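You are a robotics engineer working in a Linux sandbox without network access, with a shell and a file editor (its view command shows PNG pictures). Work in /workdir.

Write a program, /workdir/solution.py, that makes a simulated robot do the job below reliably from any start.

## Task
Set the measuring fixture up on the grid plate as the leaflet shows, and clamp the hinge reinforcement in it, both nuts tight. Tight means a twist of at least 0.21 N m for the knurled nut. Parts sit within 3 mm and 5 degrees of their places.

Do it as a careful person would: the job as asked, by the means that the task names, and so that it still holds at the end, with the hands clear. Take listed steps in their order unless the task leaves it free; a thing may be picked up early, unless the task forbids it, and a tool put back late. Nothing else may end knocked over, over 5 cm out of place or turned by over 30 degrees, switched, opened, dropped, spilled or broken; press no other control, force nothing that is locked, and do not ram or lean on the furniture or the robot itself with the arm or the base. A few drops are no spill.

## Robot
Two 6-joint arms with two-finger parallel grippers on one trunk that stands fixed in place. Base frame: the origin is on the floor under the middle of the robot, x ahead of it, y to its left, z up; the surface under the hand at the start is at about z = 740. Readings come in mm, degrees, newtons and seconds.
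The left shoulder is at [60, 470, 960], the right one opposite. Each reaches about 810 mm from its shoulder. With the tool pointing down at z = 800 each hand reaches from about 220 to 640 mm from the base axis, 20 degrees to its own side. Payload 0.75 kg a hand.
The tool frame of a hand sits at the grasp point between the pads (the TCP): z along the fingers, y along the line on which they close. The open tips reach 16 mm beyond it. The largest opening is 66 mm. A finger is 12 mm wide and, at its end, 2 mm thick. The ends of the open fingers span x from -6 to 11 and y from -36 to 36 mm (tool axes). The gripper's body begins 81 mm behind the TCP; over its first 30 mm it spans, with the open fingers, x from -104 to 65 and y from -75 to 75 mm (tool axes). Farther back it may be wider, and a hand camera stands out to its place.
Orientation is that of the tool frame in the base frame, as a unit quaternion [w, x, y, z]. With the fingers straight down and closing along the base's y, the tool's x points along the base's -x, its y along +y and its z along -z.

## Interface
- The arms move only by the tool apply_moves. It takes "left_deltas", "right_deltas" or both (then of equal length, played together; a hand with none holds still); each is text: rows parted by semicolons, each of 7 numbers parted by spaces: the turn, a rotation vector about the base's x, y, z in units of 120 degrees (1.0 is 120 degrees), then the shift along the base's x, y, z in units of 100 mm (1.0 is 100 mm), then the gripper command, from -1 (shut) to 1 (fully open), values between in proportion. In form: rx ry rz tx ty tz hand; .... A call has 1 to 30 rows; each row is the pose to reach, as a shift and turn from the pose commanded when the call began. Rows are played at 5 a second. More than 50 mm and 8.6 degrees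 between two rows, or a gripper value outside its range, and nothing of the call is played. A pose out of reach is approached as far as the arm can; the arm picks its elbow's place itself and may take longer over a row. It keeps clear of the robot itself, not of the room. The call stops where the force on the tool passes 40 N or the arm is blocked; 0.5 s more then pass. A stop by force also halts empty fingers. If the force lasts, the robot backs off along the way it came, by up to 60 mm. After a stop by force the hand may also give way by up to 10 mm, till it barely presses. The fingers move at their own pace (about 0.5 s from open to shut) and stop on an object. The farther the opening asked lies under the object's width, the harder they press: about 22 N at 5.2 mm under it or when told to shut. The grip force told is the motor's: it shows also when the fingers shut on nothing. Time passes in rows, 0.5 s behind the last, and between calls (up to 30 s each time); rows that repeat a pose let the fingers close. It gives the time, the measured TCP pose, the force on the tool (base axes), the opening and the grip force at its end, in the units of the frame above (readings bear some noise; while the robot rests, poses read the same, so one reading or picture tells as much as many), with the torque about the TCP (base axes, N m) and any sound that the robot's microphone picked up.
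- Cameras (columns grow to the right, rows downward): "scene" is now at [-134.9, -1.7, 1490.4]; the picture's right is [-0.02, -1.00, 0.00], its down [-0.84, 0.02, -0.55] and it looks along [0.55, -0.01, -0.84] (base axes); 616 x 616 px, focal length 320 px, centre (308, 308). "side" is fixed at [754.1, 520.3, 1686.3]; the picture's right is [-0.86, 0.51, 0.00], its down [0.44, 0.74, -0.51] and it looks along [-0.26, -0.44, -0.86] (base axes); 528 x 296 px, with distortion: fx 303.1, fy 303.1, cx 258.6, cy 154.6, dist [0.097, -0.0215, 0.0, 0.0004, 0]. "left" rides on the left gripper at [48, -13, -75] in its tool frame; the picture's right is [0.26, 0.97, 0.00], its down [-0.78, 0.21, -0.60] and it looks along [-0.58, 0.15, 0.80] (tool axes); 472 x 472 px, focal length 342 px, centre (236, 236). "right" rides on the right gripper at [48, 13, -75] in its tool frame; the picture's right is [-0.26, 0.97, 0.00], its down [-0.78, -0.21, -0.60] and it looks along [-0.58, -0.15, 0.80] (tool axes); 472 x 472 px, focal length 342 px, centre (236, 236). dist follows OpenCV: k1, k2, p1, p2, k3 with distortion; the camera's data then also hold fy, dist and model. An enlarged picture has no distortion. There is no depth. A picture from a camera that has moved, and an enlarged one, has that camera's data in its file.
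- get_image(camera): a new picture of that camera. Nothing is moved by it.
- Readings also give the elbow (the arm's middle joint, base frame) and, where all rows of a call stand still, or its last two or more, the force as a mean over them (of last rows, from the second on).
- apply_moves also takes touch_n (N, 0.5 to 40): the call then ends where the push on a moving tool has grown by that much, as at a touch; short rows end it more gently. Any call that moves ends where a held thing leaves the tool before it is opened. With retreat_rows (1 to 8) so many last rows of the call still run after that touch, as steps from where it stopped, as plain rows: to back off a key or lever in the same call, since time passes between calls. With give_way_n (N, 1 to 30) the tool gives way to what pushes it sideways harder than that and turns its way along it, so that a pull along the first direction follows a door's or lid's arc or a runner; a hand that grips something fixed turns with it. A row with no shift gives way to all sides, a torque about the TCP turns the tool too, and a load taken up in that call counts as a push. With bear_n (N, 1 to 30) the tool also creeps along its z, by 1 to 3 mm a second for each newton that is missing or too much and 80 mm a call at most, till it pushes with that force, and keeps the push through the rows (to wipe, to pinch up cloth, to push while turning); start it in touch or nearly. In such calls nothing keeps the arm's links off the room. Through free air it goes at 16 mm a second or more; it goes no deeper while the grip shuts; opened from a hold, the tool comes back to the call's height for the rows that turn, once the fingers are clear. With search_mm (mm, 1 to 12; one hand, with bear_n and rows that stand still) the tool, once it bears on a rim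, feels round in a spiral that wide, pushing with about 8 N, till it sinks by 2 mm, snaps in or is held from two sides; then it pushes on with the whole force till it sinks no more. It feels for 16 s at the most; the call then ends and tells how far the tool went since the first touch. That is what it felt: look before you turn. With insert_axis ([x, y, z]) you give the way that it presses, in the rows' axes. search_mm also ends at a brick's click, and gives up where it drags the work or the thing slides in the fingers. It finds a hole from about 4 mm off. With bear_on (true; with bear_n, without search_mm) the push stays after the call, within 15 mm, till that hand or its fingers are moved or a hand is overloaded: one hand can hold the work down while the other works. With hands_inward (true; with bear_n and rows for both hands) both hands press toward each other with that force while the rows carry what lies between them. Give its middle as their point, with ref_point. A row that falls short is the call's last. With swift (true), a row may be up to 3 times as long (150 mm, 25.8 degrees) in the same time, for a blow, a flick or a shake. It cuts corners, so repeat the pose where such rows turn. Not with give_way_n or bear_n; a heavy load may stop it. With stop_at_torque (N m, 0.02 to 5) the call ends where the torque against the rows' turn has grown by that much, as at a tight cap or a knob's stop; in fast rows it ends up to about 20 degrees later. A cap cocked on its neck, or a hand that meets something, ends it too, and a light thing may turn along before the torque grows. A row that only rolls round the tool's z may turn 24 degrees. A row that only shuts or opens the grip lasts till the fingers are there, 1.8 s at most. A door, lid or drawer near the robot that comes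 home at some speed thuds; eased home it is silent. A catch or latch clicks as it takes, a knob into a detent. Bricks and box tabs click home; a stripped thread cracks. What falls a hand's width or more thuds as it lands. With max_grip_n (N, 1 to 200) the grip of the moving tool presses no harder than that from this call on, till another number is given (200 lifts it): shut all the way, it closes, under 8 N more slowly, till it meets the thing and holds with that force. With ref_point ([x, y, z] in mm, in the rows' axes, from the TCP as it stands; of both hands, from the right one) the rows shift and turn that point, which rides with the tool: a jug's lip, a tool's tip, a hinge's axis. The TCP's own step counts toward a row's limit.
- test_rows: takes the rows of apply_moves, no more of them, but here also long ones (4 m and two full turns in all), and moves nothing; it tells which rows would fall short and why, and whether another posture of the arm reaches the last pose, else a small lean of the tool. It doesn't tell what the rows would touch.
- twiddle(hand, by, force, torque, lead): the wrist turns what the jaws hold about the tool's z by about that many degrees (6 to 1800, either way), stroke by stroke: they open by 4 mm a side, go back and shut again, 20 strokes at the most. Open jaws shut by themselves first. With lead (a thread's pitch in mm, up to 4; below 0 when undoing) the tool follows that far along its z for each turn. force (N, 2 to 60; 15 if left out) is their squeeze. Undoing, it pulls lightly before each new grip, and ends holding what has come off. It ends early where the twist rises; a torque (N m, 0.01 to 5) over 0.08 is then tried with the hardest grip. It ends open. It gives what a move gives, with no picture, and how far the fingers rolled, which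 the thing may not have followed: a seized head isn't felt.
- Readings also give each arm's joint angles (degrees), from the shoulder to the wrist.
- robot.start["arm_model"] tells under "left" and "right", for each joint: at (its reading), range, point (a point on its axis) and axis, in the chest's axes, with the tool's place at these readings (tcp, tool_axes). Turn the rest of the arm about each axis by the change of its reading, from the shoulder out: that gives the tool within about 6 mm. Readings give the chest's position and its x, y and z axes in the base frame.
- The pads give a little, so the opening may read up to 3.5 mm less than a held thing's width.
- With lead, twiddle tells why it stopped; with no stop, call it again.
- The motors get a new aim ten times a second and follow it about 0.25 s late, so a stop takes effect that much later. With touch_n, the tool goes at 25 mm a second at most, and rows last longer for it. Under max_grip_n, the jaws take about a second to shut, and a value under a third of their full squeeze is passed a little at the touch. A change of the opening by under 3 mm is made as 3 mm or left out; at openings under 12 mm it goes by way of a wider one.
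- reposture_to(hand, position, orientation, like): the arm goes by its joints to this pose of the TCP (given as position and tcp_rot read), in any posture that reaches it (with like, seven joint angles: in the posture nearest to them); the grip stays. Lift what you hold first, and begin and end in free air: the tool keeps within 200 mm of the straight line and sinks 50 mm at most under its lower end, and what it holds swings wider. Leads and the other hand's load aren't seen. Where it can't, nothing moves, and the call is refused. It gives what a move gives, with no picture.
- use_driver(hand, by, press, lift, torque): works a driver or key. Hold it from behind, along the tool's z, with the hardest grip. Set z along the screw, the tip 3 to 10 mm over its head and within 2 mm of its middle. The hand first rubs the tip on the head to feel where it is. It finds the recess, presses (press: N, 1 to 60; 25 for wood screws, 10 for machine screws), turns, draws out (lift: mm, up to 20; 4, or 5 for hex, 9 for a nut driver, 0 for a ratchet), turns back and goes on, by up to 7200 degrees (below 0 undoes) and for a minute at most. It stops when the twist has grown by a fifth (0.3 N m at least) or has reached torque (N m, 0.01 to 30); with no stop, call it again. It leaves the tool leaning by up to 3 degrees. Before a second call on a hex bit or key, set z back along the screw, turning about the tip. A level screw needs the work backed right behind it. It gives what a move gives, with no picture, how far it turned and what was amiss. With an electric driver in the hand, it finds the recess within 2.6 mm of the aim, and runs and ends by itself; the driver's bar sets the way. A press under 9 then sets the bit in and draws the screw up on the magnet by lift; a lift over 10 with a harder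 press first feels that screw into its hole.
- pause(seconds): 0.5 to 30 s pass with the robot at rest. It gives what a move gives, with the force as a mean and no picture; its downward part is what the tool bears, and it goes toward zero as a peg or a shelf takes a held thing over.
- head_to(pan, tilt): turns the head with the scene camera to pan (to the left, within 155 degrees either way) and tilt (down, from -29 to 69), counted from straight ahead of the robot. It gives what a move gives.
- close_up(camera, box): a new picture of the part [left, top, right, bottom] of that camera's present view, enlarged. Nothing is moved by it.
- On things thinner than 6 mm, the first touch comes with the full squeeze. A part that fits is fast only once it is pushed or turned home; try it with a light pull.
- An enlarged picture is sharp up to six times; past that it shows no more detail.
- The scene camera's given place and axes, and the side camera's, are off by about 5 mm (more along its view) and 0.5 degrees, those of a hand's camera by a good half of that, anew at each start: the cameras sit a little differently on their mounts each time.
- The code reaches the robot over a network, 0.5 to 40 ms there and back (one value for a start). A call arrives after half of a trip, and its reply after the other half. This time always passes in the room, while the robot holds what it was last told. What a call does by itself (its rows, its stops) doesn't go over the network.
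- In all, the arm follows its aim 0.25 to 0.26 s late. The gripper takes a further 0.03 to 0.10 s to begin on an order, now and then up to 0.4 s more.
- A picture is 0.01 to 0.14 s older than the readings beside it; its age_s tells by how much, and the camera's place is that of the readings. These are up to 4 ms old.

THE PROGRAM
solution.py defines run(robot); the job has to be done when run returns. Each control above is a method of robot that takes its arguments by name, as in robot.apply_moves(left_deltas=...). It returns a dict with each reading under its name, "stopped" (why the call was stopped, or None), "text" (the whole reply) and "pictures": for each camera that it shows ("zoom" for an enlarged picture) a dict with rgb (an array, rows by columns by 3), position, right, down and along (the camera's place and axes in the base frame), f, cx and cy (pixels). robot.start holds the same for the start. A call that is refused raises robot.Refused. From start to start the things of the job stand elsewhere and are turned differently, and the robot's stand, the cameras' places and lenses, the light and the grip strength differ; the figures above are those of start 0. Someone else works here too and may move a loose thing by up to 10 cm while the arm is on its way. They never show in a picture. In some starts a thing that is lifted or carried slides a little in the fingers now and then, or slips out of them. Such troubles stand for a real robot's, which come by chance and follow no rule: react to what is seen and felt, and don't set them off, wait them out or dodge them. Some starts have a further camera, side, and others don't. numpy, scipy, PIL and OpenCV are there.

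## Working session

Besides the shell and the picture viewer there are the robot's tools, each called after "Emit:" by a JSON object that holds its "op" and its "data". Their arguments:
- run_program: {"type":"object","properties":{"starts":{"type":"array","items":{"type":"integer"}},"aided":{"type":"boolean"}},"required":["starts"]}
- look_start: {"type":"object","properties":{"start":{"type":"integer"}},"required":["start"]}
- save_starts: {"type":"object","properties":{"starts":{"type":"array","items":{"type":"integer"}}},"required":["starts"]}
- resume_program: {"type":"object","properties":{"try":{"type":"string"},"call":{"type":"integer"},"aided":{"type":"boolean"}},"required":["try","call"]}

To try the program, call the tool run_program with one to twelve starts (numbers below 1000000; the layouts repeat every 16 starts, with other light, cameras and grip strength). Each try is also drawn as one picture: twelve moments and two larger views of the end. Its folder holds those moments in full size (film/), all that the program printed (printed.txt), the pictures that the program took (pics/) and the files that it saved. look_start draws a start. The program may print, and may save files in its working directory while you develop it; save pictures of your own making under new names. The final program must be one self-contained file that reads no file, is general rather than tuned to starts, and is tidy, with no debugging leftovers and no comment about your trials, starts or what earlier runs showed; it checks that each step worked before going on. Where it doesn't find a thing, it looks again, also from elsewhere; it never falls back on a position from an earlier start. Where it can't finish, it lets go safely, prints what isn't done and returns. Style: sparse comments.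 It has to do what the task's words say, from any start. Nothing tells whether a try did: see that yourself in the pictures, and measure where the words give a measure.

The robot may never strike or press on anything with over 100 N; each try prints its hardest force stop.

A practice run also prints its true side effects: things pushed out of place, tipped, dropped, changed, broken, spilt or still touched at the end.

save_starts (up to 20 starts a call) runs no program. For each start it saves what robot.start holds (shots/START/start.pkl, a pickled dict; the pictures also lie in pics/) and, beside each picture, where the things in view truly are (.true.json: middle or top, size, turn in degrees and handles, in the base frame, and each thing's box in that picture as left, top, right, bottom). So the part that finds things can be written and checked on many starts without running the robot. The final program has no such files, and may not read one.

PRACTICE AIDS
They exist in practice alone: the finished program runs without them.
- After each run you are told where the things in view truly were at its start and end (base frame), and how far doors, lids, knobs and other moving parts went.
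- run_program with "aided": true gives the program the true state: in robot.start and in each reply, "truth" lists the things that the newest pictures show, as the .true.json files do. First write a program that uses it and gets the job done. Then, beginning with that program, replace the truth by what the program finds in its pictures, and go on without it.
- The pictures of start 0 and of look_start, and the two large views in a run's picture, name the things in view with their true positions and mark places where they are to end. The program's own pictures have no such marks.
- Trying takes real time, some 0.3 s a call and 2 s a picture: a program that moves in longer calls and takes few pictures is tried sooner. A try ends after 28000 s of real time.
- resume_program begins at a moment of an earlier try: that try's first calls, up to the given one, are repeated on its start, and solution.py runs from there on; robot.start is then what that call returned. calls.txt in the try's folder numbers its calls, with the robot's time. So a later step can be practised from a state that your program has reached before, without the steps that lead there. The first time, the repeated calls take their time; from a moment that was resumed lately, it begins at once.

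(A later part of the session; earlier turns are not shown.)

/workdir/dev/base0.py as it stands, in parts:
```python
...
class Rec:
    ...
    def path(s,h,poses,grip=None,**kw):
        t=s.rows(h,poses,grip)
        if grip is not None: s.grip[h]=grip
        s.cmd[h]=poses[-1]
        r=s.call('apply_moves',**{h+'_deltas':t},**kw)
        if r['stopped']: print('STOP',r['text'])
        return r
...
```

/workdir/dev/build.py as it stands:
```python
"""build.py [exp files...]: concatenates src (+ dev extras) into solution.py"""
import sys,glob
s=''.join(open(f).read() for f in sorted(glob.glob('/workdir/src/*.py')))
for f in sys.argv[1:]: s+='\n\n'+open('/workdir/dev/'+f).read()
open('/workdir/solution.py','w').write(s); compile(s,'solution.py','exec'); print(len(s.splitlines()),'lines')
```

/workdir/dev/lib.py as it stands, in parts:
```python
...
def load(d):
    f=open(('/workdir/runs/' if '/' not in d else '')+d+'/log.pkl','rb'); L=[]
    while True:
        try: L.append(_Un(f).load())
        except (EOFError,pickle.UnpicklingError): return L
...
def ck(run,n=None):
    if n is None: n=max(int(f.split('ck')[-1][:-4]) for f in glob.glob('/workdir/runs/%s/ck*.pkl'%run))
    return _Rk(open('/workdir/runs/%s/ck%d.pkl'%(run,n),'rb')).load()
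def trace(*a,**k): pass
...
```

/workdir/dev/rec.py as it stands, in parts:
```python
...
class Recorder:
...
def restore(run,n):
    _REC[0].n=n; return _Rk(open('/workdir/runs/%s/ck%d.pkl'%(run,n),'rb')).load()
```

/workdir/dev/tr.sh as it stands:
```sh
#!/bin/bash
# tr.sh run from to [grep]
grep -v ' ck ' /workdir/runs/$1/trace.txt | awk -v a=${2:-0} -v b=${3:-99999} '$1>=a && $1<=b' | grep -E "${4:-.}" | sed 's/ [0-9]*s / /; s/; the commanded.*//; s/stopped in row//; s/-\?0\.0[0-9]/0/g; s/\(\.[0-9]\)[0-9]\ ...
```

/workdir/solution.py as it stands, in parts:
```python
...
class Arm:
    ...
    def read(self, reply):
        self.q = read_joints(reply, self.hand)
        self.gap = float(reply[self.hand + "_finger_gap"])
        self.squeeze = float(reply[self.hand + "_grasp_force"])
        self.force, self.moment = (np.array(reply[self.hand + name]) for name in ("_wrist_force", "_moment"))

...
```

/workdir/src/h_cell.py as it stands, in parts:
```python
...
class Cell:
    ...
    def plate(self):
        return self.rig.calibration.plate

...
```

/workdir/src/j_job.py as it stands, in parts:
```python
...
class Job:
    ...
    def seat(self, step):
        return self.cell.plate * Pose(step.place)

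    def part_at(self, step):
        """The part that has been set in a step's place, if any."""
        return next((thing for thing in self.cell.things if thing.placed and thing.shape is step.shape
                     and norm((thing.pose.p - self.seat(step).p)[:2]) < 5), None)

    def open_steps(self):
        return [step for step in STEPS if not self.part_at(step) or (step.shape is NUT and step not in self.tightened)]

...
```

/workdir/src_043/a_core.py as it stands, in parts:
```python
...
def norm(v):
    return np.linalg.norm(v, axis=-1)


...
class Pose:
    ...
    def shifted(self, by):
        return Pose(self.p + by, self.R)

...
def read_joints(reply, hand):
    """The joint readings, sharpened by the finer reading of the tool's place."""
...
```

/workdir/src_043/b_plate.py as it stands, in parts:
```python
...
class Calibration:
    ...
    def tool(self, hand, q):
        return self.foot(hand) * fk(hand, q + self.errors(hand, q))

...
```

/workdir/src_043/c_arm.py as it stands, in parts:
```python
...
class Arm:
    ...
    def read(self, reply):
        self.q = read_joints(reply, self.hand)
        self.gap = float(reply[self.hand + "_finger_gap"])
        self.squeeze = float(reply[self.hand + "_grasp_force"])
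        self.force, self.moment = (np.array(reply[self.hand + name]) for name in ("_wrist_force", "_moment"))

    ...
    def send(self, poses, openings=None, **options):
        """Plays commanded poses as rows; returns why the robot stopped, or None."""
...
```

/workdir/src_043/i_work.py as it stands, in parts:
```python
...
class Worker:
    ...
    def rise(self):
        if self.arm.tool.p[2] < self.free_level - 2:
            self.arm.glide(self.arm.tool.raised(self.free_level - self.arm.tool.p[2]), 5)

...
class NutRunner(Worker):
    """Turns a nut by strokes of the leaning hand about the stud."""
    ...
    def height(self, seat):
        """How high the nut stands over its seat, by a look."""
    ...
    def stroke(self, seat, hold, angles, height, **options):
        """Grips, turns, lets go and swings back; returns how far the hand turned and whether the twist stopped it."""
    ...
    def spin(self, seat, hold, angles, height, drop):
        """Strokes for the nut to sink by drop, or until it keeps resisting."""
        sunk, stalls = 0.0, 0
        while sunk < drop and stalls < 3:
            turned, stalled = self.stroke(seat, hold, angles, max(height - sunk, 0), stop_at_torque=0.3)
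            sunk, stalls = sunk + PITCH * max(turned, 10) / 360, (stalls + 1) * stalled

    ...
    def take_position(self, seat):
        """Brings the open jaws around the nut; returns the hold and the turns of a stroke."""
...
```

```bash
cd /workdir && cat dev/nutlog.py; cat dev/lib.py; ls runs/043_start50 | head -5; ls runs/043_start50 | grep -v "^ck" 
```

```text
import sys,re
out=[]
for l in open('/workdir/runs/%s/trace.txt'%sys.argv[1]):
    w=l.replace('[',' ').replace(']',' ').split()
    if len(w)<3: continue
    if w[2]=='stroke': out.append('%.0f/%.0f%s'%(float(w[6]),100*float(w[7]),'' if max(abs(float(w[3])),abs(float(w[4])))<2.5 else '(off%s,%s)'%(w[3],w[4]))); sq=w[-1]
    elif w[2]=='nut': out.append('\nH%s'%w[5])
    elif w[2]=='tau': out.append('t'+w[3][1:])
    elif w[2]=='STOP' : out.append('S' if 'torque' in l else 'F')
    elif w[2] in('strokes','pulled'): out.append('\n'+' '.join(w[2:7]))
print(' '.join(out),'squeeze',sq)
import glob,os,pickle,sys
_here=os.path.dirname(os.path.abspath(__file__))
exec(compile(''.join(open(f).read() for f in sorted(glob.glob(_here+'/../src/*.py'))),'all_src','exec'))
np.set_printoptions(precision=2, suppress=True, linewidth=200)
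def save(name,rgb): cv2.imwrite('/workdir/tmp/'+name,np.ascontiguousarray(rgb[...,::-1]))
def grid(ims,cols):
    h=max(i.shape[0] for i in ims);w=max(i.shape[1] for i in ims)
    M=np.zeros((((len(ims)+cols-1)//cols)*h,cols*w,3),np.uint8)
    for k,i in enumerate(ims): M[k//cols*h:k//cols*h+i.shape[0],k%cols*w:k%cols*w+i.shape[1]]=i
    return M
def load(d):
    f=open(('/workdir/runs/' if '/' not in d else '')+d+'/log.pkl','rb'); L=[]
    while True:
        try: L.append(_Un(f).load())
        except (EOFError,pickle.UnpicklingError): return L
def mkview(d):
    v=View.__new__(View); v.__dict__.update(d); return v
class _Un(pickle.Unpickler):
    def persistent_load(s,i): return Pose(i[1],np.array(i[2]))
def rect(v,o,ex,ey,w,h,s=8,step=5,gam=.7):
    xs=np.arange(w[0]*s,w[1]*s)/s; ys=np.arange(h[1]*s,h[0]*s,-1)/s
    P=o+xs[None,:,None]*ex+ys[:,None,None]*ey
    im=sample(v.rgb,v.project(P)); im=(255*(im/255.)**gam).astype(np.uint8).copy()
    for x in range(int(np.ceil(w[0]/step))*step,int(w[1]),step):
        c=int((x-w[0])*s); im[::4,c]=(255,255,0); cv2.putText(im,str(x),(c+1,im.shape[0]-3),0,.33,(255,0,0),1)
    for y in range(int(np.ceil(h[0]/step))*step,int(h[1]),step):
        r=min(int((h[1]-y)*s),im.shape[0]-1); im[r,::4]=(255,255,0); cv2.putText(im,str(y),(0,r-2),0,.33,(255,0,0),1)
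    return im
def side(v,X,w,h,s=8,step=5):
    d=np.r_[X[:2]-v.pose.p[:2],0]; d/=norm(d); return rect(v,np.r_[X[:2],0],np.cross(d,UP),UP,w,h,s,step)
def top(v,X,zz,w,h,s=8,yaw=0,step=5): return rect(v,np.r_[X[:2],zz],rz(yaw)@[0,-1,0],rz(yaw)@[1,0,0],w,h,s,step)
def survey_data(d):
    """calibration, scene views by name, hand views of parts, truth"""
    d=glob.glob('/workdir/runs/00[67]_start%s'%d)[0]
    vals,pp,pR,sp,sR=pickle.load(open('/workdir/tmp/cal9.pkl','rb'))[d]
    cal=Calibration(Pose(pp,pR)); cal.values=vals; S={}; H=[]; T=None
    for l in load(d):
        if l[0]!='view': continue
        v=mkview(l[2])
        if isinstance(l[1],str):
            v.pose=Pose(sp,sR); S.setdefault(l[1],[]).append(v); T=T or l[3]
        else:
            v.pose=cal.tool(l[1][1],l[1][2])*cal.mount(l[1][1]); v.info=l[1]; v.tool=cal.tool(l[1][1],l[1][2]); H.append(v)
    return cal,S,H,T
LAY=[0,1,2,4,7,9,10,11,12,13,14,15]
KIND={'gold':GOLD,'blue':BLUE,'pad':PAD,'pin':PIN,'sphere':SPHERE,'black':BLACK_SPACER,'white':WHITE_SPACER,'nut':NUT,'finger':FINGER,'hinge':HINGE}
def kind(name): return [v for k,v in KIND.items() if k in name][0]
def overlay(v,things,size=400,hiding=(),flip=True,gam=.75):
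    k=size/max(v.size); im=cv2.resize((255*(np.clip(v.rgb,0,255)/255.)**gam).astype(np.uint8),None,fx=k,fy=k,interpolation=cv2.INTER_CUBIC)
    for t in things:
        for u in outline(t.shape,t.pose,v,hiding)[1]: cv2.circle(im,tuple(int(x) for x in np.round(((u+.5)*k-.5)*8)),5,(255,0,255),-1,cv2.LINE_AA,3)
    return np.ascontiguousarray(im[::-1,::-1] if flip else im)
def label(im,s): cv2.putText(im,s,(3,14),0,.45,(0,0,0),3); cv2.putText(im,s,(3,14),0,.45,(255,255,0),1); return im
SH={s.name:s for s in [*PARTS,*RACKS,PLATE,STUD,LEAFLET]}
class FakeArm(Arm):
    def __init__(s,rig,hand): s.rig,s.hand=rig,hand; p=Pose([250,520*SIDE[hand],1020],tool_axes(15*SIDE[hand],0)); s.q=ik(hand,p.p,p.R); s.gap=66; s.setbacks=[]
class FakeRig:
    def __init__(s,plate): s.calibration=Calibration(plate); s.arms={h:FakeArm(s,h) for h in SIDE}
def layout(L):
    things=[Thing(SH[n],Pose(p,R),placed=pl) for n,p,R,pl in pickle.load(open('/workdir/tmp/layouts.pkl','rb'))[L]]
    return FakeRig(things[0].pose),things
def tilt_of(p): return round(float(np.degrees(np.arccos(-p.R[2,2]))*np.sign(-p.R[2,0])))
def scatter(xs,ys,cols,xr,yr,size=260,title=''):
    im=np.full((size,size,3),255,np.uint8); f=lambda x,y:(int((x-xr[0])/(xr[1]-xr[0])*size),int((yr[1]-y)/(yr[1]-yr[0])*size))
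    cv2.line(im,f(xr[0],0),f(xr[1],0),(150,)*3); cv2.line(im,f(0,yr[0]),f(0,yr[1]),(150,)*3); cv2.line(im,f(0,0),f(xr[1],xr[1]),(200,)*3); cv2.rectangle(im,(0,0),(size-1,size-1),(0,0,0))
    for x,y,c in zip(xs,ys,cols): cv2.circle(im,f(x,y),2,c,-1)
    return label(im,title)
class _Rk(pickle.Unpickler):
    def persistent_load(s,i): return {'shape':lambda:SH[i[1]],'robot':lambda:None,'class':lambda:globals()[i[1]],'rgb':lambda:None}[i[0]]()
def ck(run,n=None):
    if n is None: n=max(int(f.split('ck')[-1][:-4]) for f in glob.glob('/workdir/runs/%s/ck*.pkl'%run))
    return _Rk(open('/workdir/runs/%s/ck%d.pkl'%(run,n),'rb')).load()
def trace(*a,**k): pass
def checkpoint(*a): pass
def tool_at(run,n,hand,cell): return cell.rig.calibration.tool(hand,read_joints([l for l in load(run) if l[0]=='apply_moves' and l[3]<=n][-1][2],hand))
def all_views(run,lo=0,hi=99999):
    """(call, camera, view) of the pictures that the program took, with calibrated poses"""
    import json
    cell=ck(run).cell; fs=[f for f in sorted(glob.glob('/workdir/runs/%s/pics/*.png'%run),key=lambda f:int(os.path.basename(f).split('_')[0])) if not os.path.basename(f).startswith('000')]
    out=[]; last=None; k=0
    for l in load(run):
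        if l[0]=='view': continue
        if 'left_position' in l[2]: last=l[2]
        if l[0] in('get_image','close_up'):
            f=fs[k]; k+=1; cam=l[1]['camera']
            if lo<=l[3]<=hi:
                j=json.load(open(f[:-3]+'json')); j['rgb']=cv2.imread(f)[...,::-1].copy(); v=View(j)
                if cam in SIDE: v.tool=cell.rig.calibration.tool(cam,read_joints(last,cam)); v.gap=last[cam+'_finger_gap']; v.pose=v.tool*cell.rig.calibration.mount(cam)
                else: v.pose=cell.rig.lenses[cam].pose
                v.grey,v.table=cell.colours[cam]; v.shade,v.glare=(0.45,0.85) if cam in SIDE else (0.,0.)
                out.append((l[3],cam,v))
    assert k==len(fs),(k,len(fs))
    return out
def crop(v,p,r=35,size=200,things=()):
    c=chip(v,np.array(p,float),r/1.25,99); return overlay(c,things,size,flip=v.pose.R[2,1]>0)
calls.txt
ck1113.pkl
ck1122.pkl
ck1152.pkl
ck1184.pkl
calls.txt
film
film.png
log.pkl
pics
printed.txt
solution.py
trace.txt
```

```bash
cd /workdir && cat > dev/tw.py <<'E'
from lib import *
import re
for run in sys.argv[1:]:
    L={l[3]:l for l in load(run) if l[0]=='apply_moves'}
    try: cell=ck(run).cell
    except: continue
    seg=[];cur=None
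    for line in open('/workdir/runs/%s/trace.txt'%run):
        w=line.split()
        if len(w)<3: continue
        if w[2]=='strokes': cur=dict(hand=w[3],s=[],h=9,tilt=w[4]); seg.append(cur)
        elif w[2]=='nut' and cur: cur['h']=float(line.replace('[',' ').replace(']',' ').split()[5])
        elif w[2]=='stroke' and cur:
            r=L[int(w[0])]; h=cur['hand']; q=read_joints(r[2],h); tool=cell.rig.calibration.tool(h,q)
            ax=cell.plate([75,75*np.sign(tool.p[1]-cell.plate([75,0,0])[1]),0]); F=np.array(r[2][h+'_wrist_force']); M=np.array(r[2][h+'_moment'])
            cur['s'].append((cur['h'],M[2]+np.cross(tool.p-ax,F)[2]/1000,bool(r[2]['stopped']),r[2][h+'_grasp_force'],'stop_at_torque' in r[1],len(r[1][h+'_deltas'].split(';')),ax[1]))
    for c in seg:
        s=c['s']
        if not s: continue
        free=[x[1] for x in s if x[0]>3 and not x[2]]; tight=[x[1] for x in s if not x[4] and not x[2]]
        print(run,c['hand'],c['tilt'],'y%+.0f'%s[0][6],'grip %.0f'%s[-1][3],'free %.2f±%.2f'%(np.mean(free or[0]),np.std(free or[0])),'tight %.2f±%.2f n%d'%(np.mean(tight or[0]),np.std(tight or[0]),len(tight)),'diff %.2f'%(np.mean(tight or[0])-np.mean(free or[0])),'rows',s[0][5],s[-1][5])
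E
cd dev && python3 tw.py $(cd ../runs; ls -d 043_* 041_*)
```

```text
041_start32 left 48.00 y+40 grip 22 free 0.31±0.03 tight 0.27±0.06 n6 diff -0.04 rows 16 12
041_start32 right 38.00 y-110 grip 23 free 0.31±0.03 tight 0.16±0.01 n3 diff -0.15 rows 22 12
041_start33 left 25.00 y+240 grip 33 free 0.13±0.03 tight 0.47±0.01 n3 diff 0.34 rows 15 6
041_start33 left 44.00 y+90 grip 33 free 0.33±0.03 tight 0.41±0.01 n3 diff 0.08 rows 22 12
041_start34 left 30.00 y+146 grip 33 free 0.25±0.05 tight 0.20±0.03 n3 diff -0.05 rows 22 12
041_start34 right 52.00 y-4 grip 33 free 0.42±0.04 tight 0.69±0.03 n3 diff 0.27 rows 12 12
041_start35 right 52.00 y-2 grip 33 free 0.38±0.04 tight 0.65±0.01 n3 diff 0.27 rows 12 12
041_start35 right 30.00 y-152 grip 33 free 0.29±0.03 tight 0.44±0.01 n3 diff 0.15 rows 24 12
041_start39 right 48.00 y-56 grip 23 free 0.33±0.05 tight 0.52±0.01 n3 diff 0.19 rows 18 12
041_start39 right 25.00 y-206 grip 24 free 0.18±0.05 tight 0.43±0.01 n3 diff 0.26 rows 28 12
041_start41 left 48.00 y+46 grip 33 free 0.35±0.03 tight 0.70±0.01 n3 diff 0.35 rows 16 12
041_start41 right 42.00 y-104 grip 33 free 0.37±0.03 tight 0.45±0.07 n3 diff 0.08 rows 22 12
041_start42 left 30.00 y+140 grip 22 free 0.19±0.03 tight 0.05±0.04 n3 diff -0.14 rows 22 12
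041_start42 right 50.00 y-10 grip 22 free 0.28±0.04 tight 0.45±0.02 n3 diff 0.17 rows 12 12
041_start42 left 30.00 y+140 grip 22 free 0.00±0.00 tight 0.12±0.01 n3 diff 0.12 rows 22 12
041_start43 right 46.00 y-60 grip 24 free 0.36±0.04 tight 0.52±0.03 n3 diff 0.15 rows 18 12
041_start43 right 25.00 y-210 grip 24 free 0.21±0.02 tight 0.52±0.03 n3 diff 0.30 rows 29 12
043_start44 left 44.00 y+47 grip 28 free 0.33±0.04 tight 0.19±0.02 n3 diff -0.14 rows 16 12
043_start44 right 40.00 y-103 grip 29 free 0.30±0.07 tight 0.29±0.01 n3 diff -0.00 rows 22 12
043_start45 left 30.00 y+143 grip 28 free 0.24±0.02 tight 0.24±0.02 n6 diff 0.00 rows 22 12
043_start45 right 52.00 y-7 grip 28 free 0.33±0.04 tight 0.43±0.09 n3 diff 0.10 rows 12 12
043_start46 right 50.00 y-8 grip 33 free 0.31±0.04 tight 0.76±0.02 n3 diff 0.45 rows 10 10
043_start46 right 30.00 y-158 grip 33 free 0.28±0.02 tight 0.10±0.03 n3 diff -0.18 rows 24 12
043_start48 left 48.00 y+40 grip 33 free 0.35±0.04 tight 0.33±0.02 n6 diff -0.02 rows 16 12
043_start48 right 38.00 y-110 grip 32 free 0.28±0.03 tight 0.44±0.02 n3 diff 0.17 rows 22 12
043_start49 left 25.00 y+240 grip 30 free 0.16±0.03 tight 0.28±0.02 n6 diff 0.12 rows 15 6
043_start49 left 44.00 y+90 grip 30 free 0.32±0.03 tight 0.27±0.04 n3 diff -0.05 rows 22 12
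043_start50 left 30.00 y+146 grip 20 free 0.27±0.03 tight 0.11±0.00 n3 diff -0.17 rows 22 12
043_start50 right 52.00 y-4 grip 21 free 0.42±0.04 tight 0.55±0.05 n15 diff 0.14 rows 12 12
043_start51 right 52.00 y-3 grip 33 free 0.36±0.04 tight 0.58±0.03 n3 diff 0.22 rows 12 12
043_start51 right 30.00 y-153 grip 33 free 0.27±0.03 tight 0.35±0.01 n3 diff 0.08 rows 24 12
043_start52 left 25.00 y+151 grip 28 free 0.16±0.03 tight 0.13±0.01 n3 diff -0.04 rows 22 12
043_start52 right 52.00 y+1 grip 29 free 0.30±0.07 tight 0.63±0.01 n3 diff 0.33 rows 12 12
043_start54 left 30.00 y+148 grip 33 free 0.30±0.02 tight 0.21±0.01 n3 diff -0.08 rows 24 12
043_start54 right 50.00 y-2 grip 33 free 0.27±0.03 tight 0.67±0.01 n3 diff 0.40 rows 10 10
043_start55 right 48.00 y-56 grip 23 free 0.33±0.04 tight 0.47±0.04 n3 diff 0.14 rows 18 12
043_start55 right 25.00 y-206 grip 24 free 0.19±0.03 tight 0.33±0.02 n3 diff 0.14 rows 28 12
```

```bash
cd /workdir && python3 -c "
import json,glob
j=json.load(open(sorted(glob.glob('shots/*/pics/*scene.true.json'))[0]))
t=j if isinstance(j,list) else j.get('things',j)
for x in t:
    if 'nut' in str(x): print(x)
"; ls runs/043_start50/ck*.pkl | sed 's/.*ck//; s/.pkl//' | sort -n | tr '\n' ' '; cat dev/x16.py; cat dev/x15.py | head -40; cat dev/n6.py | head -30
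```

```text
{'name': 'knurled nut', 'centre': [484.0, -372.0, 748.0], 'size': [28.0, 27.0, 16.0], 'yaw': 100.0, 'tilt': 0, 'foot_top_z': [740.0, 756.0], 'box': [417, 264, 428, 273]}
62 91 124 153 204 239 273 320 353 378 414 450 479 517 550 580 615 756 794 1113 1122 1152 1184 def run(robot):
    import time
    for k in range(26):
        r=robot.get_image(camera='right')
        out=[]
        for t in r.get('truth',[]):
            if 'hinge' in t['name'] or 'pin' in t['name'] and 'holder' not in t['name']: out.append((t['name'][:3],t.get('middle'),t.get('turn',t.get('turned'))))
        if k==0: print(r.keys(), r['truth'][:1])
        print(k,r.get('t'),out)
        time.sleep(0.05 if k<14 else 0.25)
_rng=np.random.default_rng(int(_tm.time()*1000)%100000); _place=Worker.place
def place(self,leg):
    stop,arm=leg.stop,self.arm
    if self.shape not in (PAD,PIN) or not stop.drop: return _place(self,leg)
    goal=upright_like(stop.pose,self.shape,leg.place*self.load.pose)
    self.carry(goal,stop.depth); self.enter(goal,stop.depth); V=_rng.choice(list('SEH'))
    if V!='E': self.sink(goal)
    arm.glide(arm.tool.shifted(rz(_rng.uniform(0,360))[:,0]*_rng.uniform(0.8,2.4)),2)
    off=goal.R@self.offset(goal).p; y=arm.tool.R[:,1]; info=(V,self.shape.name[-3:],round(180-arm.tool.lean),round(goal.p[2]),np.array([off@np.cross(y,UP),off@y,off[2]+3]))
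    if V=='S': self.release(stop)
    else:
        self.part.pose, self.part.depth, self.part.vouched = stop.seat, stop.depth + stop.drop, False
        self.load=None; arm.grip(30); arm.glide(arm.tool.shifted(self.way_in(stop,arm.tool)),10); self.free_level=0
    try: ok=self.check()
    except Absent:
        trace('TRIAL',*info,'LOST'); raise
    trace('TRIAL',*info,'ok' if ok else 'HIGH'); return ok
Worker.place=place
def run(robot):
    robot=Recorder(robot); del STEPS[8:]; STEPS[:]=STEPS; job=Job(robot); job.cell.prepare(); Job.stranded=lambda s:None; t0=_tm.time(); dead=set(); stuck=0
    base=Job.open_steps; Job.open_steps=lambda j:[s for s in base(j) if s not in dead]
    while _tm.time()-t0<2500 and robot.n<3400:
        try:
            job.take_stock(); checkpoint(job) if job.open_steps() and not dead else None
            if job.open_steps(): job.set_part(job.open_steps()[0]); continue
            for _ in range(4):
                live=[s for s in STEPS[4:] if s not in dead]
                if not live: return
                step=live[_rng.integers(len(live))]; part=job.part_at(step); part.placed=False; goal=job.goal(step)
                way=plan(job.rig,part,job.cell.things,[goal])
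                if not way.legs or way.legs[0].stop is not goal: part.placed=True; continue
                trace('=====',part.shape.name,way.cost); job.worker=Worker(job.cell,way.legs[0].hand,part); stuck=0
                if job.worker.move(way.legs[0]): job.accept(step,part)
                else: break
        except Trouble as e:
            trace('TROUBLE',str(e)); job.trouble=e; stuck+=2 if isinstance(e,Stuck) else 1
            if stuck>3 and job.open_steps(): dead.add(job.open_steps()[0]); stuck=0; trace('DEAD')
from lib import *
import time,lib
lib.trace=lambda *a,**k:print('  ',*a)
for run,n in (('029_start21',427),('029_start21',None),('029_start29',349),('029_start29',374)):
    job=ck(run,n); cell=job.cell
    step=job.open_steps()[0]
    print(run,n,[(np.round(t.middle),np.round(t.pose.R[:,2],2)) for t in cell.things if t.shape is PIN and t.loose])
    t=time.time()
    try: job.choose(step,job.goal(step))
    except Exception as e: print('  ',repr(e)[:100])
    print(time.time()-t)
```

```bash
cd /workdir && cat > dev/x17.py <<'E'
def run(robot):
    robot=Recorder(robot); job=restore('043_start50',794); job.rig.robot=robot
    step=job.open_steps()[0]; w=NutRunner(job.cell,'left',job.part_at(step)); seat=job.seat(step)
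    hold,angles=w.take_position(seat); arm=w.arm
    def yaw():
        T=robot.reply.get('truth') or robot.get_image(camera=w.hand)['truth']
        t=min((t for t in T if 'nut' in t['name']),key=lambda t:norm(np.array(t['centre'])-seat.p))
        return t['yaw'],t['centre'][2]
    def grip(n): arm.send([arm.aim],max_grip_n=n)
    def st(angles=angles,seat=seat,**o):
        turned,stop=w.stroke(seat,hold,angles,0,**o); return '%.0f%s>%g'%(turned,'S' if stop else '',yaw()[0])
    h=w.height(seat); print('h',h,yaw())
    while h>2.6:
        w.spin(seat,hold,angles,h,min(2.5,h-2.2)); h=w.height(seat); print('h',h,yaw())
    grip(6); last=[]
    for k in range(30):
        last.append(st())
        if len(last)>3 and len({s.split('>')[1] for s in last[-3:]})==1: break
    print(6,last,yaw())
    for n in (6,9,12,15,18,200):
        grip(n); print(n,[st() for _ in range(3)],[(x,st(stop_at_torque=x)) for x in (.04,.08,.12,.16,.2,.24)])
    slow=np.linspace(angles[0],angles[-1],29); fast=np.linspace(angles[0],angles[-1],7)
    print('slow',[st(slow) for _ in range(2)],[(x,st(slow,stop_at_torque=x)) for x in (.16,.2,.24,.28)])
    print('fast',[st(fast) for _ in range(2)],[(x,st(fast,stop_at_torque=x)) for x in (.16,.2,.24,.28)])
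    for d in ([0,0,-2],[2,0,0],[-2,0,0],[0,2.5,0],[0,-2.5,0]):
        try: print(d,[st(seat=seat.shifted(np.array(d,float))) for _ in range(2)])
        except Trouble as e: print(d,e)
    w.rise()
E
python3 dev/build.py rec.py x17.py; grep -n "def restore" -A2 dev/rec.py | head -3
```

```text
2933 lines
53:def restore(run,n):
54-    _REC[0].n=n; return _Rk(open('/workdir/runs/%s/ck%d.pkl'%(run,n),'rb')).load()
```

Emit:
{"op": "resume_program", "data": {"try": "043_start50", "call": 794, "aided": true}}

```text
start 50: the program ran to its end; ended at 2231 s after 360 calls; force stops 0; side effects: none; picture: runs/045_start50/film.png
truly, at the start (base frame, mm): short gold column middle [749.0, 346.0, 762.0], turned -12.0 degrees; locating pin middle [452.0, 515.0, 749.0], turned -172.0 degrees; short gold column middle [360.0, 295.0, 762.0], turned -90.0 degrees; rest pad middle [353.0, 412.0, 750.0], turned -76.0 degrees; tall blue column middle [324.0, 155.0, 772.0], turned -90.0 degrees; locating pin middle [568.0, 233.0, 757.0], turned -25.0 degrees; tall blue column middle [308.0, 222.0, 772.0], turned 164.0 degrees; rest pad middle [349.0, 371.0, 750.0], turned -153.0 degrees; reference sphere middle [547.0, 301.0, 751.0], turned -176.0 degrees; reference sphere middle [748.0, 288.0, 776.0], turned 117.0 degrees; hinge reinforcement middle [617.0, -255.0, 755.0], turned -147.0 degrees; short black spacer middle [551.0, -125.0, 761.0], turned 51.0 degrees; clamp finger middle [403.0, -167.0, 745.0], turned -165.0 degrees; long white spacer middle [499.0, -387.0, 771.0], turned 66.0 degrees; clamp finger middle [436.0, -343.0, 745.0], turned -17.0 degrees; knurled nut middle [350.0, -22.0, 748.0], turned -154.0 degrees
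truly, at the end (base frame, mm): short gold column middle [555.0, 145.0, 768.0], turned -2.0 degrees; locating pin middle [505.0, 145.0, 796.0], turned -31.0 degrees; short gold column middle [505.0, 145.0, 768.0], turned -99.0 degrees; rest pad middle [555.0, 145.0, 790.0], turned 125.0 degrees; tall blue column middle [555.0, -5.0, 778.0], turned -124.0 degrees; locating pin middle [504.0, -5.0, 816.0], turned -30.0 degrees; tall blue column middle [505.0, -5.0, 778.0], turned -56.0 degrees; rest pad middle [555.0, -5.0, 810.0], turned 27.0 degrees; reference sphere middle [547.0, 301.0, 751.0], turned -176.0 degrees; reference sphere middle [748.0, 288.0, 776.0], turned 117.0 degrees; hinge reinforcement middle [529.0, 69.0, 815.0], turned -90.0 degrees; short black spacer middle [604.0, 145.0, 781.0], turned 130.0 degrees; clamp finger middle [581.0, 146.0, 807.0], turned -91.0 degrees; long white spacer middle [605.0, -5.0, 791.0], turned -165.0 degrees; clamp finger middle [581.0, -5.0, 827.0], turned -90.0 degrees; knurled nut middle [605.0, 145.0, 820.0], turned -126.0 degrees
h 0.0 (-118.0, 820.0)
6 ['88>-118', '88>-118', '88>-118', '87>-118'] (-118.0, 820.0)
6 ['88>-118', '88>-118', '88>-118'] [(0.04, '13S>-118'), (0.08, '25S>-118'), (0.12, '88>-118'), (0.16, '88>-118'), (0.2, '88>-118'), (0.24, '88>-118')]
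9 ['88>-118', '88>-118', '88>-118'] [(0.04, '12S>-118'), (0.08, '25S>-118'), (0.12, '88>-118'), (0.16, '88>-118'), (0.2, '88>-118'), (0.24, '88>-118')]
12 ['87>-118', '87>-118', '87>-119'] [(0.04, '88>-119'), (0.08, '10S>-119'), (0.12, '28S>-119'), (0.16, '29S>-119'), (0.2, '87>-119'), (0.24, '88>-119')]
15 ['88>-119', '87>-120', '87>-120'] [(0.04, '3S>-120'), (0.08, '10S>-120'), (0.12, '28S>-120'), (0.16, '32S>-120'), (0.2, '88>-120'), (0.24, '87>-120')]
18 ['87>-120', '88>-121', '88>-121'] [(0.04, '2S>-121'), (0.08, '3S>-121'), (0.12, '27S>-121'), (0.16, '28S>-121'), (0.2, '28S>-121'), (0.24, '88>-121')]
200 ['87>-122', '87>-122', '87>-122'] [(0.04, '1S>-122'), (0.08, '2S>-122'), (0.12, '10S>-122'), (0.16, '28S>-122'), (0.2, '29S>-123'), (0.24, '30S>-123')]
slow ['88>-123', '88>-123'] [(0.16, '29S>-123'), (0.2, '30S>-123'), (0.24, '31S>-123'), (0.28, '87>-124')]
fast ['87>-124', '87>-124'] [(0.16, '33S>-124'), (0.2, '35S>-124'), (0.24, '35S>-124'), (0.28, '87>-124')]
[0, 0, -2] ['87>-125', '87>-125']
[2, 0, 0] ['88>-125', '88>-125']
[-2, 0, 0] ['87>-125', '87>-126']
[0, 2.5, 0] ['87>-126', '88>-126']
[0, -2.5, 0] ['87>-126', '88>-126']
```

```bash
cd /workdir; ls -l --time-style=full-iso solution.py runs/045_start50/ | cut -c25-120; ls runs/045_start50/pics | wc -l; tail -3 runs/045_start50/calls.txt | cut -c1-150; ls -l --time-style=full-iso runs/045_start50/pics | sed -n '2p;$p' | cut -c25-120
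```

```text
 146402 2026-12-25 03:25:47.343058300 +0000 solution.py



   27606 1970-01-01 00:00:00.000000000 +0000 calls.txt
    4096 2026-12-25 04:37:17.800547410 +0000 film
  838259 1970-01-01 00:00:00.000000000 +0000 film.png
 1780818 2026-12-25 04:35:21.701040119 +0000 log.pkl
    4096 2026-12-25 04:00:26.633301905 +0000 pics
    1393 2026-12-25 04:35:17.632543018 +0000 printed.txt
  146402 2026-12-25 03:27:16.630634198 +0000 solution.py
    9434 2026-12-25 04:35:04.184542526 +0000 trace.txt
4
1152 2223.9 s apply_moves
1153 2228.8 s apply_moves
1154 2230.6 s apply_moves
    193 1970-01-01 00:00:00.000000000 +0000 855_zoom.json
 327434 1970-01-01 00:00:00.000000000 +0000 859_zoom.png
```

```bash
cd /workdir && dev/tr.sh 043_start51 770 870 "" | cut -c1-130 | grep -v settle; cat src/g_plan.py | sed -n 1,140p
```

```text
774 enter [0 0 0] [-0.1 0.6 -4.7] 0.1 0.9
775 in hand 0.9 [0 0 -0.2] [-0.1 0.1 0.1]
777 home [-0.9 0.2 -1.1] 0.4 0 [-4.6 -4.0 4.2]
780 look [-1.1 0.1 0.2] 0.2 0.9
784 ===== knurled nut 4.5 ((right 50)) 0
787 look [-1.3 1.1 -0.7] -1.0 0.6
790 look [0.6 -0.3 -0.5] -0.6 0.6
794 grasp [4.0 -1.2 12.8] 26.2 32.9
797 in hand 0.7 [-0.6 -0.2 -2.2] [-0.3 0.4 0.4]
797 span (11.07)
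797 swing 11
800 in hand 0.7 [0.1 -0.4 0] [0 0.1 0]
809 STOP  2 (right hand): the force on the tool passed its limit at 40 N (the readings are from after the stop)
809 TROUBLE the right hand was stopped
811 STOP  3 (right hand): the force on the tool passed its limit at 40 N (the readings are from after the stop)
811 TROUBLE again the right hand was stopped
813 adrift [-0.4 -0.4 -14.7]
814 in hand 0.6 [0 -0.3 1.0] [0.1 -0.6 -0.1]
816 STOP  3 (right hand): the force on the tool passed its limit at 40 N (the readings are from after the stop)
816 TROUBLE again the right arm was stopped on its way
817 in hand 0.6 [-0.4 0 1.2] [-0.1 -0.2 0.2]
819 STOP  3 (right hand): the force on the tool passed its limit at 40 N (the readings are from after the stop)
819 TROUBLE again the right arm was stopped on its way
820 wide 0.4 0.6 (3.6 0.43)
820 in hand 0.6 [-2.9 0.8 6.2] [-0.1 -0.4 0.1]
822 STOP  3 (right hand): the force on the tool passed its limit at 40 N (the readings are from after the stop)
822 TROUBLE again the right arm was stopped on its way
824 STOP  3 (right hand): the force on the tool passed its limit at 40 N (the readings are from after the stop)
828 inspect knurled nut [0 0.3 8.0] 0.1 0.6
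834 inspect clamp finger [-0.8 -1.0 0.5] 0.5 0.9
834 strokes right 52.0 13
838 nut [0.2 0.3 7.6] 0.4
840 stroke [0.2 0.2 -0.8] 47.5 0.2 [-14.5 -18.6 4.1] 26.2 33.2
844 stroke [1.2 0.7 -0.4] 47.6 0.2 [-12.8 -18.2 4.5] 25.9 33.0
848 stroke [0.2 0.3 -0.4] 47.2 0.2 [-18.3 -21.1 5.3] 26.9 32.7
852 stroke [-0.3 0 -0.4] 47.7 0.3 [-21.8 -24.2 5.3] 26.6 33.0
856 stroke [0.6 0.7 0.1] 47.8 0.2 [-10.4 -12.7 3.2] 25.9 32.6
860 stroke [0.5 0.3 -0.2] 47.7 0.2 [-16.4 -21.0 4.2] 26.9 33.6
864 stroke [0.3 0.3 -0.5] 47.9 0.2 [-18.6 -21.8 5.2] 26.2 33.6
868 stroke [1.0 0.6 0.1] 47.7 0.2 [-16.0 -20.6 4.1] 25.9 33.2


# ---------------------------------------------------------------- keeping clear

HOVER = 60.0
JAW_PLAY = 12.0
SWEEP = {hand: Shape("sweep", [Solid(np.vstack([solid.corners, solid.corners - UP * HOVER])) for solid in palm.solids[:4]],
                     step=4.0) for hand, palm in PALM.items()}


def hand_bodies(hand, tool, gap, palms=PALM):
    return jaws(tool, gap) + [Thing(palms[hand], tool)]


class Obstacles:
    def __init__(self, things):
        self.bulky = [thing for thing in things if thing.shape.step >= 3] + [Thing(BODY, Pose())]
        self.points = np.vstack([thing.pose(thing.shape.skin) for thing in things if thing.shape.step < 3] + [UP])

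    def clearance(self, bodies, least=25.0, table=True):
        """The least gap between the bodies and these things, if it is under least."""
        for body in bodies:
            skin = body.pose(body.shape.skin)
            low, high = skin.min(0) - least, skin.max(0) + least
            near = self.points[((self.points > low) & (self.points < high)).all(1)]
            gaps = [body.distance(near).min()] if len(near) else []
            gaps += [thing.distance(skin).min() for thing in self.bulky
                     if thing.distance(body.middle) < body.shape.size + least]
            least = min([least] + gaps + [skin[:, 2].min() - TABLE] * table)
            if least < 0:
                break
        return least


def route(arm, goal, things, load, pace):
    """Joint angles that take the hand, and what it holds, clear of the things to the goal."""
    hand, calibration, obstacles = arm.hand, arm.rig.calibration, Obstacles(things)
    if goal is None:
        raise Trouble("the %s hand cannot reach" % hand)

    def room(q):
        tool = calibration.tool(hand, q)
        bodies = hand_bodies(hand, tool, arm.gap) + ([Thing(load.shape, tool * load.pose)] if load else [])
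        return tool.p, obstacles.clearance(bodies)

    ends, checked = [room(arm.q), room(goal)], {}

    def line(a, b, step):
        stops = [a, *arm.by_turns(a, b), b]
        return [q for start, end in zip(stops, stops[1:]) for q in joint_line(hand, start, end, step)]

    def clear(a, b, wanted):
        key = (a.tobytes(), b.tobytes(), wanted)
        if key not in checked:
            checked[key] = all(gap >= min(wanted, *(own - 1.5 + wanted / 130 * norm(at - end) for end, own in ends))
                               for at, gap in map(room, line(a, b, 14)))
        return checked[key]

    def detours(q):
        tool = calibration.tool(hand, q)
        back = unit((SHOULDER[hand] - tool.p) * [1, 1, 0])
        vias = [(rise + pull, arm.joints(tool.shifted(UP * rise + back * pull), SPARE))
                for rise, pull in ((30, 4), (60, 10), (100, 20), (60, 60), (150, 40), (110, 130), (220, 100), (170, 220))]
        return [(0, q)] + [via for via in vias if via[1] is not None]

    pairs = sorted(itertools.product(detours(arm.q), detours(goal)), key=lambda pair: pair[0][0] + pair[1][0])
    for wanted, ((_, first), (_, second)) in itertools.product((20, 12, 6), pairs):
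        legs = [(a, b) for a, b in ((arm.q, first), (second, goal), (first, second)) if a is not b]
        if all(clear(a, b, wanted) for a, b in legs):
            stops = [arm.q, first, second, goal]
            return [q for a, b in zip(stops, stops[1:]) if a is not b for q in line(a, b, pace) + [b]]
    raise Trouble("no clear way for the %s hand" % hand)


# ---------------------------------------------------------------- ways to hold a part

TIP = np.array([2.5, 0, 16])
PAD_FACE = Solid(np.vstack([box((-2, 7), (-1, 1), (15,)), box((-9, 13), (-1, 1), (-12,))]))
EXTREMES = np.vstack([box((-2, 7), (-13, 13), (16,)), box((-112,), (-24, 24), (-92,)), box((-23, 23), (-75, 75), (-72,)),
                      box((56,), (-12, 12), (-69,)), box((65,), (-12, 12), (-82,))])


@dataclass(eq=False)
class Hold:
    tool: Pose
    width: float
    cost: float


def handles(shape):
    """Where the jaws can close: their turn about z, the width, the middle plane's touching points, anchors, cost."""
    def barrel(width, low, high, cost=0.0):
        anchors = [high - 2, high - 5, low + 2] if high - low < 12 else [high - 5, high - 13, (low + high) / 2 - 3, low + 6]
        return 0, width, box((0,), (0,), np.arange(low + 0.5, high)), box((0,), (0,), anchors), cost

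    if shape is FINGER:
        return [(0, 22, box(np.arange(-45.5, 0), (0,), np.arange(0.5, 10)), box((-38, -24, -10), (0,), (6.5, 9)), 0)]
    if shape is HINGE:
        return [(90, 24, box((0,), np.arange(-12.5, 25), np.arange(2.5, 17)), box((0,), (-5, 4, 15), (10, 14)), 0),
                (0, 44, box(np.arange(-8.5, 9), (6,), np.arange(2.5, 17)), box((-4, 0, 4), (6,), (10, 14)), 0.3)]
    if shape is SPHERE:
        return [barrel(18, 14, 31), (0, 25, box((-3, 3), (0,), (56, 62)), box((0,), (0,), (59,)), 0.3)]
    return [barrel(*{GOLD: (22, 14, 43), BLUE: (22, 14, 63), PAD: (18, 10, 19.5), PIN: (18, 10, 20), NUT: (28, 4, 15.5),
                     BLACK_SPACER: (20, 1, 41), WHITE_SPACER: (20, 1, 61)}[shape])]


def bearing_span(points):
    """Over what length the pads bear on these points, given in the tool's frame."""
    touching = points[PAD_FACE.distance(points * [1, 0, 1]) < 0]
    return 3.5 * norm(touching.std(0)) if len(touching) > 2 else 0


@functools.cache
def holds_of(shape):
    """Holds in the part's frame; those of a turned part are tried at all spins about its axis."""
    turned, holds = isinstance(shape, Turned), []
    tilts, flips = (range(-180, 180, 5), (0,)) if turned else (range(-60, 61, 5), (0, 180))
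    for yaw, width, face, anchors, cost in handles(shape):
        depths = (3, 8, 11, 13.5) if shape in (PAD, PIN, NUT) else (3, 9, 13)
        for flip, tilt, anchor, depth in itertools.product(flips, tilts, anchors, depths):
            R = tool_axes(yaw + flip, tilt)
            tool = Pose(anchor - R @ [2.5, 0, depth], R)
            if abs(tilt) <= 60 and anchor[2] == anchors[:, 2].max() and np.ptp(face[:, 2]) > 7:
                tool = tool.raised(max(0, face[:, 2].min() + 2 - tool(EXTREMES[:4])[:, 2].min()))
            span = bearing_span(tool.local(face))
            skin = shape.skin[abs(tool.local(shape.skin)[:, 1]) > width / 2 + 0.3]
            bodies = [(jaw, skin) for jaw in jaws(tool, width) + jaws(tool, width + JAW_PLAY) if len(skin)]
            bodies += [(Thing(palm, tool), shape.skin) for palm in PALM.values()]
            if span >= 4.5 and all(body.distance(points).min() > 1.5 for body, points in bodies):
                lever = norm(np.cross(anchor - shape.middle, UP)) / 30
                holds.append(Hold(tool, width, cost + (6 / span) ** 2 + (depth / 25) ** 2 + lever ** 2))
    return holds


def spins_of(shape):
    return np.array([rz(spin) for spin in (range(0, 360, 10) if isinstance(shape, Turned) else (0,))])


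# ---------------------------------------------------------------- planning a part's way
```

```bash
cd /workdir/dev && cat > q3.py <<'E'
from lib import *
run,lo,hi=sys.argv[1],int(sys.argv[2]),int(sys.argv[3]); cell=ck(run).cell
for l in load(run):
    if l[0] in('apply_moves','reposture_to') and lo<=l[3]<=hi:
        h=l[1].get('hand') or [k for k in l[1] if 'deltas' in k][0].split('_')[0]; q=read_joints(l[2],h); t=cell.rig.calibration.tool(h,q)
        rows=l[1].get(h+'_deltas','').split(';')
        print(l[3],l[0][:5],len(rows),np.round(np.array(rows[-1].split()[3:6],float)*100,1),np.round(t.p,1),np.round(l[2][h+'_wrist_force']),np.round(q[1:3],1),'STOP' if l[2]['stopped'] else '')
E
python3 q3.py 043_start51 798 826; ./tr.sh 043_start51 800 809 settle
```

```text
798 apply 30 [259.   58.3 184.1] [587.  -21.3 952.4] [-1. -2. -8.] [45.1 54.5] 
799 apply 7 [  16.1   16.1 -131.2] [603.6  -9.  852.9] [-22. -15.   4.] [57.4 50.2] 
801 apply 1 [ 0.8  1.  24.4] [603.3  -8.1 852.3] [24. 14. -8.] [57.4 50.7] 
802 apply 4 [ -3.2  -2.3 -43. ] [603.3  -7.9 841.3] [7. 3. 5.] [58.4 50.9] 
803 apply 2 [ 1.7  2.3 42.2] [602.9  -8.  851.9] [24. 15. -9.] [57.1 51.3] 
804 apply 4 [ -0.1  -2.5 -39.4] [602.   -7.9 841.8] [4. 1. 4.] [58.1 51.5] 
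805 apply 2 [ 0.   0.  -4.5] [602.4  -8.4 837.5] [-6. -3.  4.] [58.5 51.4] 
806 apply 1 [ 0.   0.  -2.2] [602.6  -8.4 837.4] [2. 0. 6.] [58.5 51.4] 
807 apply 1 [ 0.   0.  -2.2] [602.7  -8.3 837.3] [-17. -12.  10.] [58.6 51.4] 
808 apply 11 [-1.   1.1  1.5] [600.   -4.8 837.4] [-19. -22.   7.] [58.7 51.1] 
809 apply 2 [ 2.8  0.8 36.3] [599.7  -5.  837.6] [ 5.  3. -1.] [58.6 51.2] STOP
810 repos 1 [] [599.7  -4.9 837.6] [-2. -3. -4.] [58.6 51.1] 
811 apply 4 [ 1.5  1.6 34.7] [599.6  -5.  837.7] [ 8.  6. -3.] [58.6 51.2] STOP
812 repos 1 [] [599.7  -5.1 837.7] [-3. -4. -3.] [58.6 51.2] 
813 apply 4 [ 1.5  1.6 34.6] [599.1  -5.3 838.1] [ 10.   6. -21.] [58.6 50.8] 
815 repos 1 [] [599.1  -5.4 838.3] [ 2.  1. -5.] [58.6 50.7] 
816 apply 30 [-227.5   48.6  -44.7] [598.2  -5.4 838.6] [-2. -3. -0.] [58.4 51. ] STOP
818 repos 1 [] [598.2  -5.3 838.5] [ 7.  6. -4.] [58.4 51. ] 
819 apply 30 [-226.5   48.   -44.3] [593.7  -7.1 839.9] [-27. -27.   6.] [57.3 52.5] STOP
821 repos 1 [] [593.9  -6.9 839.8] [ 9. 12.  0.] [57.4 52.4] 
822 apply 30 [-220.2   44.8  -43. ] [588.3  -9.  841.3] [-20. -18.   7.] [56.3 53.7] STOP
823 repos 1 [] [588.1  -9.2 841.4] [ 5.  6. -0.] [56.2 53.9] 
824 apply 3 [ -2.6  -2.5 -25. ] [587.8  -9.1 841.3] [1. 2. 2.] [56.3 53.9] STOP
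825 apply 2 [0. 0. 0.] [587.1  -8.5 841. ] [-6. -6. -1.] [56.3 53.8] 
826 repos 1 [] [588.   -9.4 841.6] [ 8.  8. -1.] [56.3 53.8] 
802 settle [-0.8 0.1 0]
804 settle [0.4 0.1 0]
```

```bash
cd /workdir/runs && for r in $(ls -d 03[0-9]_* 04[0-5]_* | awk -F_ '!s[$1]++'); do python3 - $r <<'E'
import sys,os,glob
r=sys.argv[1]
try:
    n=len(open(r+'/calls.txt').read().splitlines()); t=open(r+'/calls.txt').read().splitlines()[-1].split()[1]
    a=os.path.getmtime(r+'/solution.py'); b=os.path.getmtime(r+'/printed.txt') if os.path.exists(r+'/printed.txt') else 0
    b=max(b,os.path.getmtime(r+'/film'))
    aided=b'truth' in open(r+'/log.pkl','rb').read() if os.path.exists(r+'/log.pkl') else None
    print(r,len(glob.glob(r[:3]+'_*')),n,t,'%.0f min'%((b-a)/60),aided)
except Exception as e: print(r,e)
E
done
```

```text
030_start29 1 335 443.5 7 min None
031_start29 1 340 443.4 1 min None
032_start29 1 335 441.7 0 min None
033_start29 1 335 441.5 1 min None
034_start29 1 373 514.6 2 min None
035_start29 1 516 854.6 9 min None
036_start29 1 418 541.0 3 min False
037_start29 1 408 530.7 2 min False
038_start29 1 348 457.4 1 min False
039_start21 2 64 104.6 2 min False
040_start22 2 1925 2191.3 45 min True
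041_start32 12 1227 2091.2 44 min False
042_start38 1 360 468.4 8 min False
043_start44 12 1143 2018.2 41 min False
044_start47 1 617 738.5 13 min None
045_start50 1 1154 2230.6 70 min True
```

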